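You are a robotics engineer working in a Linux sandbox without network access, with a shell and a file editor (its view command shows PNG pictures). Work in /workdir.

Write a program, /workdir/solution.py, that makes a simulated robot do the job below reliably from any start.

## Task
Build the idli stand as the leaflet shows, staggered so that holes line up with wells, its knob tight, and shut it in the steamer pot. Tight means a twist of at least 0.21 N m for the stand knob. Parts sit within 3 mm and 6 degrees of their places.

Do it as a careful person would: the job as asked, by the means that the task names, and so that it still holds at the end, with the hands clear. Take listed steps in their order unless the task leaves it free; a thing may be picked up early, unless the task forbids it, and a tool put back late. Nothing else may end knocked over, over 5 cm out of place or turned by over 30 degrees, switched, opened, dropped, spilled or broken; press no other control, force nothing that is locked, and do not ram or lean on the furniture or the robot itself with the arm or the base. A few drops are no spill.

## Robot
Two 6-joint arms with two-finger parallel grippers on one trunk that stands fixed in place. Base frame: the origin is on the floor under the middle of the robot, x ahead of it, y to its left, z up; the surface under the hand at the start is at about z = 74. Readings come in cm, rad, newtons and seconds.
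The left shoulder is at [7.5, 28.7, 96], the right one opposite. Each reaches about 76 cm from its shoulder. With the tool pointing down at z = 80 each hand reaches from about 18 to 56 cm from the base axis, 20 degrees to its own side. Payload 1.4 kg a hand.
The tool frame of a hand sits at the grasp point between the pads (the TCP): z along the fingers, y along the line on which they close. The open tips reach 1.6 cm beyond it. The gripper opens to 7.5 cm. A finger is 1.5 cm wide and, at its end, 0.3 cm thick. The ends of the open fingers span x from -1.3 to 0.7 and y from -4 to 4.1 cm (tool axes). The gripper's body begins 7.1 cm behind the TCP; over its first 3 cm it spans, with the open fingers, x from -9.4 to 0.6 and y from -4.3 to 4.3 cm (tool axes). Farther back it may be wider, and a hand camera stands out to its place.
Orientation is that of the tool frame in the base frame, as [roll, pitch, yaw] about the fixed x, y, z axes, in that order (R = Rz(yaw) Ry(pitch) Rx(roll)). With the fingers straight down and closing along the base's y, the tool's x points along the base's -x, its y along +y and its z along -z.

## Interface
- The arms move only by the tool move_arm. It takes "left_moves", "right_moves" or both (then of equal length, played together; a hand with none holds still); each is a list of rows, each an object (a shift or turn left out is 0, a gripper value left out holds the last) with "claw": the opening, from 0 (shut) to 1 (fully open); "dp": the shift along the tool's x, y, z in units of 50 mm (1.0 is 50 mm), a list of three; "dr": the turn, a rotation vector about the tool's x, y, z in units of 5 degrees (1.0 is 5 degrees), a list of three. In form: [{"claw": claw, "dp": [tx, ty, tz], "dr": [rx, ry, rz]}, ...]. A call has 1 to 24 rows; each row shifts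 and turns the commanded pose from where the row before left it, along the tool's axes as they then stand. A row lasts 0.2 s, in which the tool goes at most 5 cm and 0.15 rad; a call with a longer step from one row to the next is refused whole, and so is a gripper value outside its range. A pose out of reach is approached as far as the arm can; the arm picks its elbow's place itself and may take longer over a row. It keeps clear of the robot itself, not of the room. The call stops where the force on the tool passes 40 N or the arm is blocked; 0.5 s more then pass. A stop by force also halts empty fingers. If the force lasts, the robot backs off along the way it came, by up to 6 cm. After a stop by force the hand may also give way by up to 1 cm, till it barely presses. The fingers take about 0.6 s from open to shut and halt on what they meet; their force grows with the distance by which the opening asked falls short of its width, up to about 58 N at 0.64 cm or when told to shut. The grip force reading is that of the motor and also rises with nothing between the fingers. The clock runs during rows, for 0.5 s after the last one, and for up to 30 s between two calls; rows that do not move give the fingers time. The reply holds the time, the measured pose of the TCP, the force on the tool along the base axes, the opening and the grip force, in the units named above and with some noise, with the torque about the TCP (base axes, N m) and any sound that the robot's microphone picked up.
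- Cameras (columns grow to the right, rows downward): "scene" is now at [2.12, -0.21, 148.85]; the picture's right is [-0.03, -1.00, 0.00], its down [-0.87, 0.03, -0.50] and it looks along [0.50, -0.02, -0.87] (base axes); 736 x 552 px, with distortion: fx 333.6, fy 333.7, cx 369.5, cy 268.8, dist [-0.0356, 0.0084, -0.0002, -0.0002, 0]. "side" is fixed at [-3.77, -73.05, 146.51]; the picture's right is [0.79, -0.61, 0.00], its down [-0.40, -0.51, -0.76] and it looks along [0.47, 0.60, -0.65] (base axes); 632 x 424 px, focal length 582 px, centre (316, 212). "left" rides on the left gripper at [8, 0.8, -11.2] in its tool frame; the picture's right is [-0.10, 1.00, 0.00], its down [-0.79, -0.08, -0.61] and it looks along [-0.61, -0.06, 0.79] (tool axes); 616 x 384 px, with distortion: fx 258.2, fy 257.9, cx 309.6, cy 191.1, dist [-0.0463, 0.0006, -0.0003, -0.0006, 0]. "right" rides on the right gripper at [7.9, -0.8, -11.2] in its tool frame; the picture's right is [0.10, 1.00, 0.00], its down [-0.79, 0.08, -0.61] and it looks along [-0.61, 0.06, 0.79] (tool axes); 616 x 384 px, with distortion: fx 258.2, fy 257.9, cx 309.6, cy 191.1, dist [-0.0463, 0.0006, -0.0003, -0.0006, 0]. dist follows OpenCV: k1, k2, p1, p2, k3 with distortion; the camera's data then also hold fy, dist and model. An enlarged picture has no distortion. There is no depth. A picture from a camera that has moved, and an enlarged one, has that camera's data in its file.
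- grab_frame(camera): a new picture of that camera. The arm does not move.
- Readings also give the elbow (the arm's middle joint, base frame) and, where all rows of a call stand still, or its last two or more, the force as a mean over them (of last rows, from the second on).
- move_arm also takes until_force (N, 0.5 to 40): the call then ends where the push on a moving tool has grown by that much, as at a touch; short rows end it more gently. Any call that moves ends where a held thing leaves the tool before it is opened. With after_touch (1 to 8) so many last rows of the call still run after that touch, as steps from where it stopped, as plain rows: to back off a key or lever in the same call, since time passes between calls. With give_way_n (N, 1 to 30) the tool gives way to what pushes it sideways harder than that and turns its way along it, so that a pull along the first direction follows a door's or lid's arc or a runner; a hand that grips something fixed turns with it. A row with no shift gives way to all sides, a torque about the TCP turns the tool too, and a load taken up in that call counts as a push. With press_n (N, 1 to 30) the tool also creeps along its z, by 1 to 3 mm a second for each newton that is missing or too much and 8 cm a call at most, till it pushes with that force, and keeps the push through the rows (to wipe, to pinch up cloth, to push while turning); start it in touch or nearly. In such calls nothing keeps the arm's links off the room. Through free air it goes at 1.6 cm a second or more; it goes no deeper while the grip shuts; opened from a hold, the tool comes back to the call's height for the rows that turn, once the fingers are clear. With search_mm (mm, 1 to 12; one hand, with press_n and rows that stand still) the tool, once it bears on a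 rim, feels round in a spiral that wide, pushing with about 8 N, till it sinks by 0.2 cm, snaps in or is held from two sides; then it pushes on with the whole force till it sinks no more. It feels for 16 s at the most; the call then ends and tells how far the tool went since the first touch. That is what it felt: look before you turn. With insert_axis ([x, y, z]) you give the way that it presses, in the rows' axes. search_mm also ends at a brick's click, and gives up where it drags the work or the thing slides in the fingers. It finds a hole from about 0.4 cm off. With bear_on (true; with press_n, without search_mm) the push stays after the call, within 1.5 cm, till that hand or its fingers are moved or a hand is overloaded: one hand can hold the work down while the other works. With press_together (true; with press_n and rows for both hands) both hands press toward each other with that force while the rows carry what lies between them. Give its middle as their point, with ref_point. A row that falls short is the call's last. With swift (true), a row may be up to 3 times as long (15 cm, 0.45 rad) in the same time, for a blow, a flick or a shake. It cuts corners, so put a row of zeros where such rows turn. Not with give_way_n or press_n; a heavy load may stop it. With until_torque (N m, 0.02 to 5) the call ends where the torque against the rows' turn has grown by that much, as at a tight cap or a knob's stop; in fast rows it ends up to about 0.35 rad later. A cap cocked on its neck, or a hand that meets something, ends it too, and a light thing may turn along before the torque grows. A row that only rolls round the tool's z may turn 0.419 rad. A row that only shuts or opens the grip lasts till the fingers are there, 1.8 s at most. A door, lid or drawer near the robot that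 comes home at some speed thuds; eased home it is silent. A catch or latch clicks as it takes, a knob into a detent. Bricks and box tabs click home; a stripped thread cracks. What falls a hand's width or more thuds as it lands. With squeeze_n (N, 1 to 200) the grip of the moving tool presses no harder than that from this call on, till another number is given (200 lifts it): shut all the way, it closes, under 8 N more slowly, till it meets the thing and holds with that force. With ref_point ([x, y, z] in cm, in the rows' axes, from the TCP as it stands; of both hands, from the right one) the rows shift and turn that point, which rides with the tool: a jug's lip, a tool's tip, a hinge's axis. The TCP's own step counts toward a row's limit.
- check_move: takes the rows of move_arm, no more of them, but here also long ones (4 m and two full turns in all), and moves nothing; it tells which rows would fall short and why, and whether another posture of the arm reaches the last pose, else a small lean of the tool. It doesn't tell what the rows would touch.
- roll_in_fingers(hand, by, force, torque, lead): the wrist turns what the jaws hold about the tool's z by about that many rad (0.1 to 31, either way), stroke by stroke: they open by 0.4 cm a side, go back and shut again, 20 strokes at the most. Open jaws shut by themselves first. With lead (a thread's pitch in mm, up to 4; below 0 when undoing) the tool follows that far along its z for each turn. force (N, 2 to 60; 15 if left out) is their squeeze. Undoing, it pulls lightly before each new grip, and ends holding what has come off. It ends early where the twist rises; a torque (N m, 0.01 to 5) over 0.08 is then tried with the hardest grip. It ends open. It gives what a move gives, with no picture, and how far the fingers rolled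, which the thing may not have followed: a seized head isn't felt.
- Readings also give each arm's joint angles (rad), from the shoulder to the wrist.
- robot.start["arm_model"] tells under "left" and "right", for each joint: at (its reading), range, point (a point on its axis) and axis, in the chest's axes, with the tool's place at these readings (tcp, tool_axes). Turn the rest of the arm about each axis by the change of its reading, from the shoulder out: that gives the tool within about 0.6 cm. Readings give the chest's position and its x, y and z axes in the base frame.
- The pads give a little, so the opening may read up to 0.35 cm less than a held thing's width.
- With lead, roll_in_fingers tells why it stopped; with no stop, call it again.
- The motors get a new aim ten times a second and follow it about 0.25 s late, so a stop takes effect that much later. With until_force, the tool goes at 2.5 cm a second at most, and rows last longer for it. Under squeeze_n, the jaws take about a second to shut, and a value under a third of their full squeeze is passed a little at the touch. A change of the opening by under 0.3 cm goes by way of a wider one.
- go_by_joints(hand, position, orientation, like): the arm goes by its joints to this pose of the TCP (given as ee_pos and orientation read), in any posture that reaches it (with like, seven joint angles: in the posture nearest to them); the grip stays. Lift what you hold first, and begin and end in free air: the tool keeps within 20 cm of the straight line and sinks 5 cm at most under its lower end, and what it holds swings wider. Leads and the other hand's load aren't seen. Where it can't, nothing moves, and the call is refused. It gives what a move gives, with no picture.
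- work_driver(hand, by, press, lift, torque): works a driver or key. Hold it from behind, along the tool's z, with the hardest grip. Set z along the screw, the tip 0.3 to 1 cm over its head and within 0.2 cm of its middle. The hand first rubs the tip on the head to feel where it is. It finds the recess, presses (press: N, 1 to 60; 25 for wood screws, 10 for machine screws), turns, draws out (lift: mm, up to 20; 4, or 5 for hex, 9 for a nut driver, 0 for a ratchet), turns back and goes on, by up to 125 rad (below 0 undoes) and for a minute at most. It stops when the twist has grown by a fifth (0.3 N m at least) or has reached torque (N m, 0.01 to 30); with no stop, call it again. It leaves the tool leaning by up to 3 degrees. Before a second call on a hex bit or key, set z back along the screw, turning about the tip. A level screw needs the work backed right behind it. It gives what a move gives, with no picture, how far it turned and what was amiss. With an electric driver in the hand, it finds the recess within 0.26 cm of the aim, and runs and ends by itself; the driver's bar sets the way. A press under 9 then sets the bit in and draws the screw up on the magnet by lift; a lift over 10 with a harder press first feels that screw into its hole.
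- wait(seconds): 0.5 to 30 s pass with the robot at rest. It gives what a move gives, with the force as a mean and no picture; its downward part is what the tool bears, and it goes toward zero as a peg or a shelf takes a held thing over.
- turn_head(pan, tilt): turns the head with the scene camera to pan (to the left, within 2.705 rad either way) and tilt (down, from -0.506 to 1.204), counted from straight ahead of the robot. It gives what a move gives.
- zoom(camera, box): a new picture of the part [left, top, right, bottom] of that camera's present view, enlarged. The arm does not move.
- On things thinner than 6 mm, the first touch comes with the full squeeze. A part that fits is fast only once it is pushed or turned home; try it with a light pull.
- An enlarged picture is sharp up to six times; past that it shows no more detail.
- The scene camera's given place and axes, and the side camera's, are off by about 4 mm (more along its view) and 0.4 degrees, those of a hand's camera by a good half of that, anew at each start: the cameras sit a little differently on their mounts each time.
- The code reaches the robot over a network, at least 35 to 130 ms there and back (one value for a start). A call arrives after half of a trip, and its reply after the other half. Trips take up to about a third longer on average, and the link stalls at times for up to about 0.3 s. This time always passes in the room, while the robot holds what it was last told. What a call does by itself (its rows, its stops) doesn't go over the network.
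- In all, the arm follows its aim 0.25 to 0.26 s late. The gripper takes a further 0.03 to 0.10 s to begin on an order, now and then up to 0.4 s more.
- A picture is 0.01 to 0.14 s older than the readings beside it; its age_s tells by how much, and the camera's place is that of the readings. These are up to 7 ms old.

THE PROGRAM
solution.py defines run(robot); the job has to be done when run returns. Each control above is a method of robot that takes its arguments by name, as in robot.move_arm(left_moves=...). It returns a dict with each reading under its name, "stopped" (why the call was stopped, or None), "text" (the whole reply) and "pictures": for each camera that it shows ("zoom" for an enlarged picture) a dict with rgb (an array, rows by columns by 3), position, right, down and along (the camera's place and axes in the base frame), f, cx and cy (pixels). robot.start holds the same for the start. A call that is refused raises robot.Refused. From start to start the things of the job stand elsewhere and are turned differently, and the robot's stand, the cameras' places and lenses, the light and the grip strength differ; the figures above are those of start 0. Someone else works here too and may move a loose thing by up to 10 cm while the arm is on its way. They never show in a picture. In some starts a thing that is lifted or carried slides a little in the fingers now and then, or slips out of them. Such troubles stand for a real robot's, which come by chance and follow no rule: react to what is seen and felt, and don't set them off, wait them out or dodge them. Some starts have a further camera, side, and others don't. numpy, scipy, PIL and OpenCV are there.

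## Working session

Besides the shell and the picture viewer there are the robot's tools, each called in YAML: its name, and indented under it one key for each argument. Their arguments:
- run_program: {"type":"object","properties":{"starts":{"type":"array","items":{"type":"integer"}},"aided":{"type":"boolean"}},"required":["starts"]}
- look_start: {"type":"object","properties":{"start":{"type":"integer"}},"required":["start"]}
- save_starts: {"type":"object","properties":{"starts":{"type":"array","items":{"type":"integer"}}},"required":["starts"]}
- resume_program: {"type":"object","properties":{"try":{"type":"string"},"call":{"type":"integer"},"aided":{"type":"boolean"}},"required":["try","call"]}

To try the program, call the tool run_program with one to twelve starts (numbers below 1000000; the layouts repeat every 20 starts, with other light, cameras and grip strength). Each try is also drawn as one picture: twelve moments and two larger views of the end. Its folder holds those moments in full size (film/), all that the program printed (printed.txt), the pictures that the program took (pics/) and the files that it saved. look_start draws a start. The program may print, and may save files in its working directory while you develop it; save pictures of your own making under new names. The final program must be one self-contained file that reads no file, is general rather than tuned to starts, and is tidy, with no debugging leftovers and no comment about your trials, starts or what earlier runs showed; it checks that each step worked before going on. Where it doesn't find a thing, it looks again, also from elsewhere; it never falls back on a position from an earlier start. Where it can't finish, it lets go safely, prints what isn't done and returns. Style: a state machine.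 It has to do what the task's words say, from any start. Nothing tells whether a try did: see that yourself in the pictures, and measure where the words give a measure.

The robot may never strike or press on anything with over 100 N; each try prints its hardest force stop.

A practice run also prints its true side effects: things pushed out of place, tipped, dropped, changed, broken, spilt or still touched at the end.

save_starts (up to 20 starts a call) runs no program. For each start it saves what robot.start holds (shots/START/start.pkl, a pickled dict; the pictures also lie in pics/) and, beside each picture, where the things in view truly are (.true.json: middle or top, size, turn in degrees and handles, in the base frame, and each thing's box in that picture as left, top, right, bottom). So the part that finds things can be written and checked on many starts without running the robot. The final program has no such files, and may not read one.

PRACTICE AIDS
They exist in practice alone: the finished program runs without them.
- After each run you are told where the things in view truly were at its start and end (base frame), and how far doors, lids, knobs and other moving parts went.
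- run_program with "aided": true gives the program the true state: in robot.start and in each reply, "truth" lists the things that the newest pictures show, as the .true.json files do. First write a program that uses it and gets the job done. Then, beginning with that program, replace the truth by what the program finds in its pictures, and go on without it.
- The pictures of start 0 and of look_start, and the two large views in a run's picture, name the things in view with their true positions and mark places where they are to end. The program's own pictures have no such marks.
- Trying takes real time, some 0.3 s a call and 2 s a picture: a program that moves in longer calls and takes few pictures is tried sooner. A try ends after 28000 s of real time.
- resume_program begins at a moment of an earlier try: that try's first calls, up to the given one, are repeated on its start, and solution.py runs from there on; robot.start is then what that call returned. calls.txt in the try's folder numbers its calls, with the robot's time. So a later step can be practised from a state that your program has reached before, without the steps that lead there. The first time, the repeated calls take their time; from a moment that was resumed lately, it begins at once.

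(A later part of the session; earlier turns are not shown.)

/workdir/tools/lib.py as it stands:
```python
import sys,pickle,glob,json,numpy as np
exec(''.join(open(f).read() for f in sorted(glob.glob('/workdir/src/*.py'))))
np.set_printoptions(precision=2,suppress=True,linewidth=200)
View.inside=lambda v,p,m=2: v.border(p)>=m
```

run_program:
  starts: [240,241,242,243,244,245,246,247,248,249,250,251]
  aided: false

```text
start 240: the program ran to its end; ended at 851 s after 806 calls; force stops 0; side effects: none; picture: runs/033_start240/film.png
truly, at the start (base frame, cm): idli stand middle [50.1, -3.8, 82.1], turned 79.0 degrees; spacer sleeve middle [34.5, -3.1, 75.0], turned -71.0 degrees; idli plate middle [36.7, 36.1, 75.5], turned -89.0 degrees; spacer sleeve middle [26.4, -21.1, 75.0], turned -155.0 degrees; idli plate middle [36.9, 18.1, 75.5], turned -64.0 degrees; spacer sleeve middle [61.2, -7.6, 75.0], turned -143.0 degrees; idli plate middle [54.8, 36.4, 75.5], turned -129.0 degrees; spacer sleeve middle [30.4, 2.4, 75.0], turned -115.0 degrees; idli plate middle [55.0, 18.3, 75.5], turned -79.0 degrees; steamer pot middle [54.7, -27.0, 81.8], turned -45.0 degrees; steamer lid middle [38.2, -40.5, 77.8], turned -90.0 degrees; stand knob middle [35.4, -17.0, 76.0], turned -104.0 degrees; orange tray middle [34.7, -18.5, 74.5], turned -90.0 degrees; teal tray middle [45.9, 27.2, 74.5], turned -89.0 degrees
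truly, at the end (base frame, cm): idli stand middle [54.4, -26.8, 82.5], turned -11.0 degrees; spacer sleeve middle [54.4, -26.9, 83.6], turned -173.0 degrees; idli plate middle [54.5, -26.9, 88.0], turned 104.0 degrees; spacer sleeve middle [54.4, -26.9, 86.9], turned 76.0 degrees; idli plate middle [54.5, -26.8, 84.7], turned 165.0 degrees; spacer sleeve middle [54.4, -26.9, 77.0], turned 140.0 degrees; idli plate middle [54.5, -26.8, 81.4], turned 105.0 degrees; spacer sleeve middle [54.4, -26.9, 80.3], turned 133.0 degrees; idli plate middle [54.5, -26.8, 78.1], turned 166.0 degrees; steamer pot middle [54.7, -27.0, 81.8], turned -45.0 degrees; steamer lid middle [54.6, -27.0, 92.6], turned -68.0 degrees; stand knob middle [54.4, -26.8, 90.8], turned 130.0 degrees; orange tray middle [34.7, -18.5, 74.5], turned -90.0 degrees
Looking again: the plate is not where it was.
The stand is built, its knob is tight and it is shut in the pot.

start 241: the program ran to its end; ended at 774 s after 619 calls; force stops 0; side effects: none; picture: runs/033_start241/film.png
truly, at the start (base frame, cm): idli stand middle [45.0, -13.8, 82.1], turned -1.0 degrees; spacer sleeve middle [23.2, -13.9, 75.0], turned 116.0 degrees; idli plate middle [32.8, 24.0, 75.5], turned -93.0 degrees; spacer sleeve middle [36.5, -9.0, 75.0], turned -84.0 degrees; idli plate middle [31.8, 6.0, 75.5], turned -68.0 degrees; spacer sleeve middle [29.3, -15.1, 75.0], turned 170.0 degrees; idli plate middle [50.8, 23.1, 75.5], turned -133.0 degrees; spacer sleeve middle [27.2, -40.1, 75.0], turned -3.0 degrees; idli plate middle [49.9, 5.0, 75.5], turned -83.0 degrees; steamer pot middle [49.7, -37.0, 81.8], turned -45.0 degrees; steamer lid middle [33.2, -50.5, 77.8], turned -90.0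 degrees; stand knob middle [21.2, -31.0, 75.6], turned -94.0 degrees; orange tray middle [29.7, -28.5, 74.5], turned -90.0 degrees; teal tray middle [41.3, 14.5, 74.5], turned -93.0 degrees; leaflet middle [72.3, -13.8, 87.3], turned -90.0 degrees
truly, at the end (base frame, cm): idli stand middle [49.7, -37.0, 82.5], turned 35.0 degrees; spacer sleeve middle [49.8, -37.0, 83.6], turned 91.0 degrees; idli plate middle [49.7, -37.0, 88.0], turned -126.0 degrees; spacer sleeve middle [49.8, -37.0, 77.0], turned -56.0 degrees; idli plate middle [49.7, -37.0, 78.1], turned -64.0 degrees; spacer sleeve middle [49.7, -37.0, 80.3], turned 151.0 degrees; idli plate middle [49.7, -37.0, 84.7], turned 175.0 degrees; spacer sleeve middle [49.8, -37.0, 86.9], turned 124.0 degrees; idli plate middle [49.7, -37.0, 81.4], turned -4.0 degrees; steamer pot middle [49.7, -37.0, 81.8], turned -45.0 degrees; steamer lid middle [49.6, -36.9, 92.6], turned -78.0 degrees; stand knob middle [49.7, -37.0, 90.8], turned -15.0 degrees; orange tray middle [29.7, -28.5, 74.5], turned -90.0 degrees
The stand is built, its knob is tight and it is shut in the pot.

start 242: the program ran to its end; ended at 834 s after 688 calls; force stops 0; side effects: none; picture: runs/033_start242/film.png
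truly, at the start (base frame, cm): idli stand middle [47.9, -14.3, 82.1], turned 173.0 degrees; spacer sleeve middle [24.0, -8.5, 75.0], turned 149.0 degrees; idli plate middle [32.1, 24.4, 75.5], turned -92.0 degrees; spacer sleeve middle [25.9, -19.0, 75.0], turned 74.0 degrees; idli plate middle [31.4, 6.3, 75.5], turned -67.0 degrees; spacer sleeve middle [35.5, -10.8, 75.0], turned 166.0 degrees; idli plate middle [57.2, 30.5, 75.4], turned -98.0 degrees; spacer sleeve middle [38.3, -6.2, 75.0], turned -99.0 degrees; idli plate middle [49.5, 5.6, 75.5], turned -82.0 degrees; steamer pot middle [49.7, -37.0, 81.8], turned -45.0 degrees; steamer lid middle [33.2, -50.5, 77.8], turned -90.0 degrees; stand knob middle [37.6, -18.6, 75.6], turned 156.0 degrees; orange tray middle [28.2, -30.3, 74.5], turned -92.0 degrees; teal tray middle [40.8, 15.0, 74.5], turned -92.0 degrees
truly, at the end (base frame, cm): idli stand middle [49.7, -37.0, 82.5], turned -131.0 degrees; spacer sleeve middle [49.7, -37.0, 83.6], turned 143.0 degrees; idli plate middle [49.7, -37.1, 84.7], turned -77.0 degrees; spacer sleeve middle [49.7, -37.1, 86.9], turned 74.0 degrees; idli plate middle [49.7, -37.1, 78.1], turned -76.0 degrees; spacer sleeve middle [49.7, -37.1, 80.3], turned -172.0 degrees; idli plate middle [49.7, -37.0, 88.0], turned -138.0 degrees; spacer sleeve middle [49.7, -37.0, 77.0], turned -59.0 degrees; idli plate middle [49.7, -37.1, 81.4], turned -17.0 degrees; steamer pot middle [49.7, -37.0, 81.8], turned -45.0 degrees; steamer lid middle [49.7, -36.9, 92.6], turned -48.0 degrees; stand knob middle [49.7, -37.0, 90.8], turned 167.0 degrees; orange tray middle [28.2, -30.3, 74.5], turned -92.0 degrees
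The stand is built, its knob is tight and it is shut in the pot.

start 243: the program ran to its end; ended at 874 s after 792 calls; force stops 0; side effects: none; picture: runs/033_start243/film.png
truly, at the start (base frame, cm): idli stand middle [47.3, 3.8, 82.1], turned 5.0 degrees; spacer sleeve middle [37.6, -10.6, 75.0], turned -61.0 degrees; idli plate middle [46.9, 40.0, 75.5], turned -91.0 degrees; spacer sleeve middle [36.1, -22.2, 75.0], turned 161.0 degrees; idli plate middle [46.6, 21.9, 75.5], turned -66.0 degrees; spacer sleeve middle [60.0, 2.3, 75.0], turned -139.0 degrees; idli plate middle [65.0, 39.6, 75.5], turned -131.0 degrees; spacer sleeve middle [43.8, -25.4, 75.0], turned 113.0 degrees; idli plate middle [64.7, 21.6, 75.5], turned -81.0 degrees; steamer pot middle [64.7, -22.0, 81.8], turned -45.0 degrees; steamer lid middle [47.6, -33.8, 78.4], turned -90.0 degrees; stand knob middle [37.2, 3.9, 75.6], turned 168.0 degrees; orange tray middle [44.7, -13.5, 74.5], turned -90.0 degrees; teal tray middle [55.8, 30.8, 74.5], turned -91.0 degrees
truly, at the end (base frame, cm): idli stand middle [64.7, -21.9, 82.5], turned 31.0 degrees; spacer sleeve middle [64.6, -22.0, 80.3], turned -29.0 degrees; idli plate middle [64.6, -21.9, 81.4], turned -123.0 degrees; spacer sleeve middle [64.7, -21.9, 83.6], turned -150.0 degrees; idli plate middle [64.6, -21.9, 78.1], turned -62.0 degrees; spacer sleeve middle [64.7, -21.9, 77.0], turned -105.0 degrees; idli plate middle [64.6, -21.9, 88.0], turned -125.0 degrees; spacer sleeve middle [64.6, -22.0, 86.9], turned 172.0 degrees; idli plate middle [64.6, -21.9, 84.7], turned -64.0 degrees; steamer pot middle [64.7, -22.0, 81.8], turned -45.0 degrees; steamer lid middle [64.6, -22.0, 92.5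], turned -63.0 degrees; stand knob middle [64.7, -21.9, 90.8], turned 133.0 degrees
The stand is built, its knob is tight and it is shut in the pot.

start 244: the program ran to its end; ended at 801 s after 695 calls; force stops 0; side effects: none; picture: runs/033_start244/film.png
truly, at the start (base frame, cm): idli stand middle [44.1, -4.9, 82.1], turned -90.0 degrees; spacer sleeve middle [56.1, -3.8, 75.0], turned -36.0 degrees; idli plate middle [31.0, 31.9, 75.5], turned -90.0 degrees; spacer sleeve middle [33.6, -5.7, 75.0], turned 133.0 degrees; idli plate middle [31.0, 13.8, 75.5], turned -65.0 degrees; spacer sleeve middle [27.9, -31.4, 75.0], turned -114.0 degrees; idli plate middle [49.1, 31.9, 75.5], turned -130.0 degrees; idli plate middle [49.1, 13.8, 75.5], turned -80.0 degrees; steamer pot middle [49.7, -27.0, 81.8], turned -45.0 degrees; steamer lid middle [33.2, -40.5, 77.8], turned -90.0 degrees; stand knob middle [23.4, -8.9, 75.6], turned 53.0 degrees; orange tray middle [29.7, -18.5, 74.5], turned -90.0 degrees; teal tray middle [40.1, 22.9, 74.5], turned -90.0 degrees; leaflet middle [72.4, -2.7, 87.3], turned -87.0 degrees
truly, at the end (base frame, cm): idli stand middle [49.6, -26.9, 82.5], turned -53.0 degrees; spacer sleeve middle [49.6, -26.9, 77.0], turned -9.0 degrees; idli plate middle [49.6, -27.0, 88.0], turned -119.0 degrees; spacer sleeve middle [49.6, -27.0, 86.9], turned -178.0 degrees; idli plate middle [49.6, -27.0, 78.1], turned -56.0 degrees; spacer sleeve middle [49.6, -26.9, 83.6], turned 0.0 degrees; idli plate middle [49.6, -26.9, 84.7], turned -178.0 degrees; idli plate middle [49.6, -26.9, 81.4], turned -117.0 degrees; steamer pot middle [49.7, -27.0, 81.8], turned -45.0 degrees; steamer lid middle [49.6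, -27.0, 92.6], turned -66.0 degrees; stand knob middle [49.6, -26.9, 90.8], turned 88.0 degrees; orange tray middle [29.7, -18.5, 74.5], turned -90.0 degrees; teal tray middle [40.1, 22.9, 74.5], turned -90.0 degrees
The stand is built, its knob is tight and it is shut in the pot.

start 245: the program ran to its end; ended at 805 s after 679 calls; force stops 0; side effects: none; picture: runs/033_start245/film.png
truly, at the start (base frame, cm): idli stand middle [57.0, 2.0, 82.1], turned 177.0 degrees; spacer sleeve middle [26.0, -0.1, 75.0], turned -138.0 degrees; idli plate middle [35.6, 36.5, 75.5], turned -88.0 degrees; spacer sleeve middle [31.0, -3.5, 75.0], turned -76.0 degrees; idli plate middle [36.1, 18.5, 75.5], turned -63.0 degrees; spacer sleeve middle [37.1, 0.0, 75.0], turned -105.0 degrees; idli plate middle [53.7, 37.0, 75.5], turned -128.0 degrees; spacer sleeve middle [45.8, -5.5, 75.0], turned 112.0 degrees; idli plate middle [54.2, 18.9, 75.5], turned -78.0 degrees; steamer pot middle [54.7, -27.0, 81.8], turned -45.0 degrees; steamer lid middle [38.2, -40.5, 77.8], turned -90.0 degrees; stand knob middle [50.3, -7.7, 75.6], turned 82.0 degrees; orange tray middle [32.3, -17.6, 74.5], turned -90.0 degrees; teal tray middle [44.9, 27.7, 74.5], turned -88.0 degrees
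truly, at the end (base frame, cm): idli stand middle [54.6, -27.0, 82.5], turned 54.0 degrees; spacer sleeve middle [54.7, -27.0, 86.9], turned 139.0 degrees; idli plate middle [54.7, -27.0, 88.0], turned 102.0 degrees; spacer sleeve middle [54.6, -27.0, 83.6], turned -175.0 degrees; idli plate middle [54.7, -26.9, 78.1], turned 165.0 degrees; spacer sleeve middle [54.7, -27.0, 77.0], turned 145.0 degrees; idli plate middle [54.7, -27.0, 84.7], turned 44.0 degrees; spacer sleeve middle [54.7, -27.0, 80.3], turned 2.0 degrees; idli plate middle [54.7, -26.9, 81.4], turned 105.0 degrees; steamer pot middle [54.7, -27.0, 81.8], turned -45.0 degrees; steamer lid middle [54.6, -26.9, 92.6], turned -69.0 degrees; stand knob middle [54.6, -27.0, 90.8], turned -51.0 degrees; teal tray middle [44.9, 27.7, 74.5], turned -88.0 degrees
The stand is built, its knob is tight and it is shut in the pot.

start 246: the program ran to its end; ended at 719 s after 634 calls; force stops 0; side effects: none; picture: runs/033_start246/film.png
truly, at the start (base frame, cm): idli stand middle [51.6, -13.3, 82.1], turned -82.0 degrees; spacer sleeve middle [32.9, -33.4, 75.4], turned -35.0 degrees; idli plate middle [36.4, 25.0, 75.5], turned -94.0 degrees; spacer sleeve middle [35.7, -23.8, 75.4], turned -28.0 degrees; idli plate middle [35.3, 6.9, 75.5], turned -69.0 degrees; spacer sleeve middle [36.4, -6.0, 75.0], turned 48.0 degrees; idli plate middle [54.5, 23.9, 75.5], turned -134.0 degrees; spacer sleeve middle [61.4, -18.6, 75.0], turned 26.0 degrees; idli plate middle [53.3, 5.8, 75.5], turned -84.0 degrees; steamer pot middle [54.7, -37.0, 81.8], turned -45.0 degrees; steamer lid middle [38.2, -50.5, 77.8], turned -90.0 degrees; stand knob middle [32.8, -13.1, 75.6], turned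 -24.0 degrees; orange tray middle [33.7, -28.9, 74.5], turned -89.0 degrees; teal tray middle [44.9, 15.4, 74.5], turned -94.0 degrees
truly, at the end (base frame, cm): idli stand middle [54.7, -37.0, 82.5], turned -174.0 degrees; spacer sleeve middle [54.7, -36.9, 86.9], turned -88.0 degrees; idli plate middle [54.6, -36.9, 84.7], turned 166.0 degrees; spacer sleeve middle [54.7, -36.9, 83.6], turned -113.0 degrees; idli plate middle [54.7, -36.9, 78.1], turned 167.0 degrees; spacer sleeve middle [54.7, -36.9, 80.3], turned -58.0 degrees; idli plate middle [54.6, -36.9, 88.0], turned 105.0 degrees; spacer sleeve middle [54.6, -37.0, 77.0], turned -53.0 degrees; idli plate middle [54.6, -36.9, 81.4], turned -134.0 degrees; steamer pot middle [54.7, -37.0, 81.8], turned -45.0 degrees; steamer lid middle [54.6, -37.0, 92.6], turned -51.0 degrees; stand knob middle [54.7, -37.0, 90.8], turned -171.0 degrees; orange tray middle [33.7, -28.9, 74.5], turned -89.0 degrees
The stand is built, its knob is tight and it is shut in the pot.

start 247: the program ran to its end; ended at 783 s after 644 calls; force stops 0; side effects: none; picture: runs/033_start247/film.png
truly, at the start (base frame, cm): idli stand middle [52.8, -3.5, 82.1], turned 170.0 degrees; spacer sleeve middle [36.1, -29.8, 75.0], turned 49.0 degrees; idli plate middle [35.1, 35.3, 75.5], turned -89.0 degrees; spacer sleeve middle [34.7, -15.2, 75.4], turned 116.0 degrees; idli plate middle [35.5, 17.2, 75.5], turned -64.0 degrees; spacer sleeve middle [31.9, 0.8, 75.0], turned -73.0 degrees; idli plate middle [53.2, 35.7, 75.5], turned -129.0 degrees; spacer sleeve middle [28.8, -6.6, 75.0], turned 179.0 degrees; idli plate middle [53.6, 17.6, 75.5], turned -79.0 degrees; steamer pot middle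 [54.7, -27.0, 81.8], turned -45.0 degrees; steamer lid middle [38.2, -40.5, 77.8], turned -90.0 degrees; stand knob middle [38.7, -0.1, 75.6], turned -121.0 degrees; orange tray middle [34.7, -18.5, 74.5], turned -90.0 degrees; teal tray middle [44.4, 26.4, 74.5], turned -89.0 degrees
truly, at the end (base frame, cm): idli stand middle [54.7, -26.8, 82.5], turned -120.0 degrees; spacer sleeve middle [54.7, -26.8, 86.9], turned -149.0 degrees; idli plate middle [54.7, -26.8, 88.0], turned -71.0 degrees; spacer sleeve middle [54.7, -26.9, 83.6], turned -173.0 degrees; idli plate middle [54.7, -26.9, 78.1], turned -8.0 degrees; spacer sleeve middle [54.8, -26.9, 77.0], turned -25.0 degrees; idli plate middle [54.7, -26.9, 84.7], turned -130.0 degrees; spacer sleeve middle [54.7, -26.8, 80.3], turned -157.0 degrees; idli plate middle [54.6, -26.8, 81.4], turned -69.0 degrees; steamer pot middle [54.7, -27.0, 81.8], turned -45.0 degrees; steamer lid middle [54.6, -26.9, 92.6], turned -68.0 degrees; stand knob middle [54.7, -26.8, 90.8], turned -105.0 degrees; teal tray middle [44.4, 26.4, 74.5], turned -89.0 degrees
The stand is built, its knob is tight and it is shut in the pot.

start 248: the program ran to its end; ended at 923 s after 843 calls; force stops 0; side effects: none; picture: runs/033_start248/film.png
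truly, at the start (base frame, cm): idli stand middle [39.0, -7.3, 82.1], turned -8.0 degrees; spacer sleeve middle [19.8, -8.4, 75.0], turned 18.0 degrees; idli plate middle [26.3, 30.5, 75.5], turned -91.0 degrees; spacer sleeve middle [23.1, -14.1, 75.0], turned -50.0 degrees; idli plate middle [25.9, 12.4, 75.5], turned -66.0 degrees; spacer sleeve middle [49.9, -9.9, 75.0], turned 154.0 degrees; idli plate middle [44.4, 30.2, 75.5], turned -131.0 degrees; spacer sleeve middle [24.9, -30.8, 75.4], turned -79.0 degrees; idli plate middle [44.0, 12.1, 75.5], turned -81.0 degrees; steamer pot middle [44.7, -32.0, 81.8], turned -45.0 degrees; steamer lid middle [28.2, -45.5, 77.8], turned -90.0 degrees; stand knob middle [27.6, -1.6, 75.6], turned 161.0 degrees; orange tray middle [23.3, -23.6, 74.5], turned -95.0 degrees; teal tray middle [35.1, 21.3, 74.5], turned -91.0 degrees; leaflet middle [67.0, -7.1, 87.3], turned -90.0 degrees
truly, at the end (base frame, cm): idli stand middle [44.8, -32.0, 82.5], turned -110.0 degrees; spacer sleeve middle [44.7, -32.0, 80.3], turned 5.0 degrees; idli plate middle [44.8, -32.0, 88.0], turned -14.0 degrees; spacer sleeve middle [44.8, -32.0, 83.6], turned -111.0 degrees; idli plate middle [44.8, -32.0, 81.4], turned -133.0 degrees; spacer sleeve middle [44.7, -32.0, 77.0], turned 61.0 degrees; idli plate middle [44.8, -32.0, 84.7], turned 46.0 degrees; spacer sleeve middle [44.8, -32.1, 86.9], turned 137.0 degrees; idli plate middle [44.8, -32.0, 78.1], turned 168.0 degrees; steamer pot middle [44.7, -32.0, 81.8], turned -45.0 degrees; steamer lid middle [44.7, -32.1, 92.6], turned 1.0 degrees; stand knob middle [44.8, -32.0, 90.8], turned 46.0 degrees; orange tray middle [23.3, -23.6, 74.5], turned -95.0 degrees; teal tray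 middle [35.1, 21.3, 74.5], turned -91.0 degrees
Looking again: the plate is not where it was.
The stand is built, its knob is tight and it is shut in the pot.

start 249: the program ran to its end; ended at 783 s after 664 calls; force stops 0; side effects: none; picture: runs/033_start249/film.png
truly, at the start (base frame, cm): idli stand middle [45.8, -3.8, 82.1], turned 170.0 degrees; spacer sleeve middle [29.8, -0.9, 75.0], turned -8.0 degrees; idli plate middle [31.6, 32.1, 75.5], turned -90.0 degrees; spacer sleeve middle [56.4, -5.4, 75.0], turned 161.0 degrees; idli plate middle [29.3, 13.7, 75.5], turned -84.0 degrees; spacer sleeve middle [24.0, -2.0, 75.0], turned 50.0 degrees; idli plate middle [49.7, 32.1, 75.5], turned -130.0 degrees; spacer sleeve middle [35.4, -0.3, 75.0], turned 120.0 degrees; idli plate middle [49.8, 14.0, 75.5], turned -80.0 degrees; steamer pot middle [49.7, -27.0, 81.8], turned -45.0 degrees; steamer lid middle [33.2, -40.5, 77.8], turned -90.0 degrees; stand knob middle [30.6, -17.2, 76.0], turned 167.0 degrees; orange tray middle [29.7, -18.5, 74.5], turned -90.0 degrees; teal tray middle [40.7, 23.0, 74.5], turned -90.0 degrees; leaflet middle [71.9, -2.1, 87.3], turned -91.0 degrees; paste cup middle [69.7, 26.5, 77.6], turned -90.0 degrees
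truly, at the end (base frame, cm): idli stand middle [49.7, -26.9, 82.5], turned 88.0 degrees; spacer sleeve middle [49.7, -27.0, 83.6], turned -79.0 degrees; idli plate middle [49.8, -26.9, 88.0], turned 103.0 degrees; spacer sleeve middle [49.7, -27.0, 77.0], turned 86.0 degrees; idli plate middle [49.7, -26.9, 78.1], turned 164.0 degrees; spacer sleeve middle [49.8, -27.0, 86.9], turned 9.0 degrees; idli plate middle [49.8, -26.9, 81.4], turned 104.0 degrees; spacer sleeve middle [49.7, -27.0, 80.3], turned 31.0 degrees; idli plate middle [49.7, -26.9, 84.7], turned 164.0 degrees; steamer pot middle [49.7, -27.0, 81.8], turned -45.0 degrees; steamer lid middle [49.6, -26.9, 92.6], turned -65.0 degrees; stand knob middle [49.7, -26.9, 90.8], turned 66.0 degrees; orange tray middle [29.7, -18.5, 74.5], turned -90.0 degrees; teal tray middle [40.7, 23.0, 74.5], turned -90.0 degrees
The stand is built, its knob is tight and it is shut in the pot.

start 250: the program ran to its end; ended at 768 s after 672 calls; force stops 0; side effects: none; picture: runs/033_start250/film.png
truly, at the start (base frame, cm): idli stand middle [49.3, -1.6, 82.1], turned -84.0 degrees; spacer sleeve middle [28.1, -25.5, 75.0], turned 114.0 degrees; idli plate middle [35.9, 34.9, 75.5], turned -88.0 degrees; spacer sleeve middle [33.2, 3.0, 75.0], turned -136.0 degrees; idli plate middle [36.6, 16.8, 75.5], turned -63.0 degrees; spacer sleeve middle [31.8, -6.3, 75.0], turned -102.0 degrees; idli plate middle [54.0, 35.5, 75.5], turned -128.0 degrees; spacer sleeve middle [35.8, -1.4, 75.0], turned -179.0 degrees; idli plate middle [54.7, 17.4, 75.5], turned -78.0 degrees; steamer pot middle [54.7, -27.0, 81.8], turned -45.0 degrees; steamer lid middle [38.2, -40.5, 77.8], turned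 -90.0 degrees; stand knob middle [31.5, -32.0, 75.6], turned 126.0 degrees; orange tray middle [34.7, -18.5, 74.5], turned -90.0 degrees; teal tray middle [45.3, 26.1, 74.5], turned -88.0 degrees
truly, at the end (base frame, cm): idli stand middle [54.8, -26.9, 82.5], turned 165.0 degrees; spacer sleeve middle [54.8, -26.9, 86.9], turned -37.0 degrees; idli plate middle [54.8, -26.9, 88.0], turned 87.0 degrees; spacer sleeve middle [54.8, -26.9, 83.6], turned 120.0 degrees; idli plate middle [54.9, -26.9, 84.7], turned 148.0 degrees; spacer sleeve middle [54.8, -26.9, 77.0], turned 164.0 degrees; idli plate middle [54.9, -26.9, 81.4], turned 88.0 degrees; spacer sleeve middle [54.8, -26.8, 80.3], turned 81.0 degrees; idli plate middle [54.9, -26.9, 78.1], turned 149.0 degrees; steamer pot middle [54.7, -27.0, 81.8], turned -45.0 degrees; steamer lid middle [54.6, -26.9, 92.6], turned -68.0 degrees; stand knob middle [54.8, -26.9, 90.8], turned 69.0 degrees
The stand is built, its knob is tight and it is shut in the pot.

start 251: the program ran to its end; ended at 820 s after 686 calls; force stops 0; side effects: none; picture: runs/033_start251/film.png
truly, at the start (base frame, cm): idli stand middle [46.9, -9.9, 82.1], turned 171.0 degrees; spacer sleeve middle [25.4, -9.9, 75.0], turned -8.0 degrees; idli plate middle [25.3, 26.1, 75.5], turned -86.0 degrees; spacer sleeve middle [36.0, -9.6, 75.0], turned 152.0 degrees; idli plate middle [26.4, 8.0, 75.5], turned -61.0 degrees; spacer sleeve middle [32.4, -11.1, 75.0], turned 104.0 degrees; idli plate middle [45.8, 28.9, 75.5], turned 91.0 degrees; spacer sleeve middle [24.6, -5.4, 75.0], turned -13.0 degrees; idli plate middle [44.5, 9.1, 75.5], turned -76.0 degrees; steamer pot middle [44.7, -37.0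, 81.8], turned -45.0 degrees; steamer lid middle [28.2, -50.5, 77.8], turned -90.0 degrees; stand knob middle [35.4, -18.6, 75.6], turned 20.0 degrees; orange tray middle [24.5, -25.6, 74.5], turned -90.0 degrees; teal tray middle [34.9, 17.6, 74.5], turned -86.0 degrees; leaflet middle [67.1, -13.0, 87.3], turned -88.0 degrees; paste cup middle [64.7, 16.5, 77.6], turned -90.0 degrees
truly, at the end (base frame, cm): idli stand middle [44.7, -37.0, 82.5], turned -153.0 degrees; spacer sleeve middle [44.7, -37.0, 86.9], turned -22.0 degrees; idli plate middle [44.6, -37.0, 88.0], turned -34.0 degrees; spacer sleeve middle [44.7, -37.1, 77.0], turned 177.0 degrees; idli plate middle [44.6, -37.1, 78.1], turned -92.0 degrees; spacer sleeve middle [44.7, -37.1, 80.3], turned 99.0 degrees; idli plate middle [44.6, -37.0, 84.7], turned 27.0 degrees; spacer sleeve middle [44.7, -37.1, 83.6], turned -35.0 degrees; idli plate middle [44.6, -37.1, 81.4], turned -33.0 degrees; steamer pot middle [44.7, -37.0, 81.8], turned -45.0 degrees; steamer lid middle [44.7, -36.9, 92.6], turned -28.0 degrees; stand knob middle [44.7, -37.0, 90.8], turned 35.0 degrees; orange tray middle [24.5, -25.6, 74.5], turned -90.0 degrees
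Looking again: the plate is not where it was.
The stand is built, its knob is tight and it is shut in the pot.
```

```bash
cd /workdir && md5sum solution.py v/final_033.py && ls runs/033_start240 runs/033_start240/film && ls runs/033_start240/pics | wc -l && cat runs/033_start240/printed.txt && awk '{print $4}' runs/033_start240/calls.txt | tail -290 | uniq -c | tr '\n' ' '; ls runs/033_start240/pics | grep true | head -3; cat tools/data.py | head -30
```

```text
3312f09d3c4761b524c211b393e8612e  solution.py
3312f09d3c4761b524c211b393e8612e  v/final_033.py
runs/033_start240:
calls.txt
film
film.png
pics
printed.txt
solution.py

runs/033_start240/film:
00_0s.png
01_31s.png
02_67s.png
03_103s.png
04_152s.png
05_215s.png
06_268s.png
07_371s.png
08_523s.png
09_644s.png
10_756s.png
11_851s.png
796
Looking again: the plate is not where it was.
The stand is built, its knob is tight and it is shut in the pot.
      4 move_arm       1 zoom       4 move_arm       1 zoom       4 move_arm       1 zoom       4 move_arm       1 zoom       4 move_arm       1 zoom       4 move_arm       1 zoom       4 move_arm       1 zoom       4 move_arm       1 zoom       6 move_arm       1 zoom      22 move_arm      11 zoom       1 check_move       2 move_arm       1 zoom       8 move_arm       1 zoom       1 move_arm       1 zoom       6 move_arm       1 zoom       5 move_arm       1 zoom       4 move_arm       1 zoom       2 move_arm       1 zoom      10 move_arm      10 zoom       1 check_move       2 move_arm       1 zoom       6 move_arm       1 zoom       3 move_arm       1 zoom       3 move_arm       1 zoom       5 move_arm      10 zoom       1 check_move       2 move_arm       1 zoom       7 move_arm       1 zoom       3 move_arm       1 zoom       3 move_arm       1 zoom       3 move_arm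       1 zoom      10 move_arm      10 zoom       1 check_move       2 move_arm       1 zoom       5 move_arm       1 zoom       2 move_arm       1 zoom       5 move_arm      10 zoom       1 check_move       2 move_arm       1 zoom      11 move_arm       1 zoom       2 move_arm       1 zoom       2 move_arm       1 zoom       6 move_arm      20 zoom exec(open('/workdir/tools/lib.py').read())
STARTS=[20,21,23,25,26,28,32,35]
def load(s): return pickle.load(open(f'/workdir/runs/017_start{s}/data.pkl','rb'))
def view_of(d,by=None):
    rgb=cv2.imdecode(d['png'],1) if 'png' in d else d['rgb']
    pose=Pose(d['p'],d['R'])
    return View(dict(rgb=rgb,f=d['f'],fy=d['fy'],cx=d['cx'],cy=d['cy'],dist=d['dist']),pose if by is None else by@pose)
def level_of(D):
    l=[d for d in D if d['tag']=='level'][0]; return Pose(l['p'],l['R'])
def sheet(ims,cols,w,out,labels=None):
    o=[]
    for i,im in enumerate(ims):
        im=np.clip(im,0,255).astype(np.uint8)
        if im.ndim==2: im=np.dstack([im]*3)
        s=w/im.shape[1]; im=cv2.resize(np.ascontiguousarray(im[...,::-1]),(w,int(im.shape[0]*s)),interpolation=cv2.INTER_AREA if s<1 else cv2.INTER_CUBIC)
        if labels: cv2.putText(im,str(labels[i]),(4,16),0,0.5,(0,255,255),1)
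        o.append(im)
    rows=[]
    for i in range(0,len(o),cols):
        g=o[i:i+cols]; h=max(a.shape[0] for a in g); R=np.zeros((h,w*cols,3),np.uint8)
        for j,a in enumerate(g): R[:a.shape[0],j*w:j*w+w]=a
        rows.append(R)
    cv2.imwrite(out,np.vstack(rows))
def draw(v,outline,pose,im=None,col=(0,255,0),k=1):
    im=v.rgb.copy() if im is None else im
    for x,y in outline.in_picture(v,pose)[1]: cv2.circle(im,(int(round((x+.5)*k*8-4)),int(round((y+.5)*k*8-4))),10,col,-1,cv2.LINE_AA,3)
    return im
def crop(v,outline,poses,pad=1.25):
    px=outline.in_picture(v,poses[-1])[1]; c=(px.min(0)+px.max(0))/2; h=(px.max(0)-px.min(0)).max()/2*pad; k=480/(2*h)
    M=np.array([[k,0,240-k*c[0]],[0,k,240-k*c[1]]]); im=cv2.warpAffine(v.rgb,M,(480,480),flags=cv2.INTER_CUBIC)
```

View /workdir/runs/033_start240/film.png

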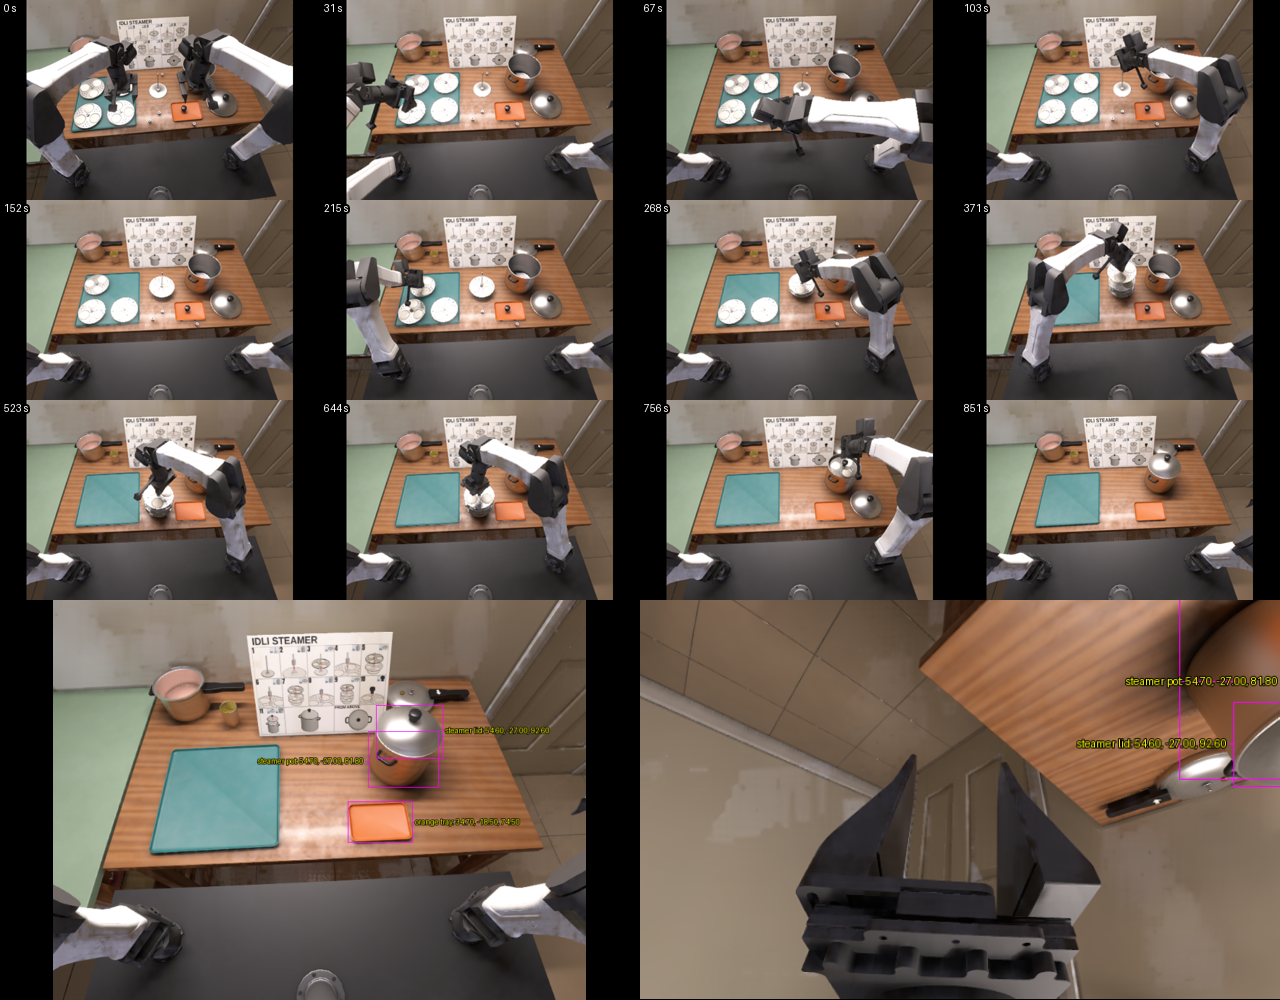

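```bash
cd /workdir && md5sum solution.py v/final_033.py && grep -n "centring\|off_centre" src/*.py
```

```text
3312f09d3c4761b524c211b393e8612e  solution.py
3312f09d3c4761b524c211b393e8612e  v/final_033.py
src/g_job.py:29:        self.setbacks = self.picks = self.drawings = self.pressings = self.centrings = self.seatings = 0
src/g_job.py:110:            off_centre = flat(scene.stand.p - scene.pot.p)
src/g_job.py:111:            self.potted = off_centre < np.interp(self.centrings, (2, 4, 6, 7), (0.14, 0.2, 0.3, 1.2))
src/g_job.py:578:        self.centrings += 1
```

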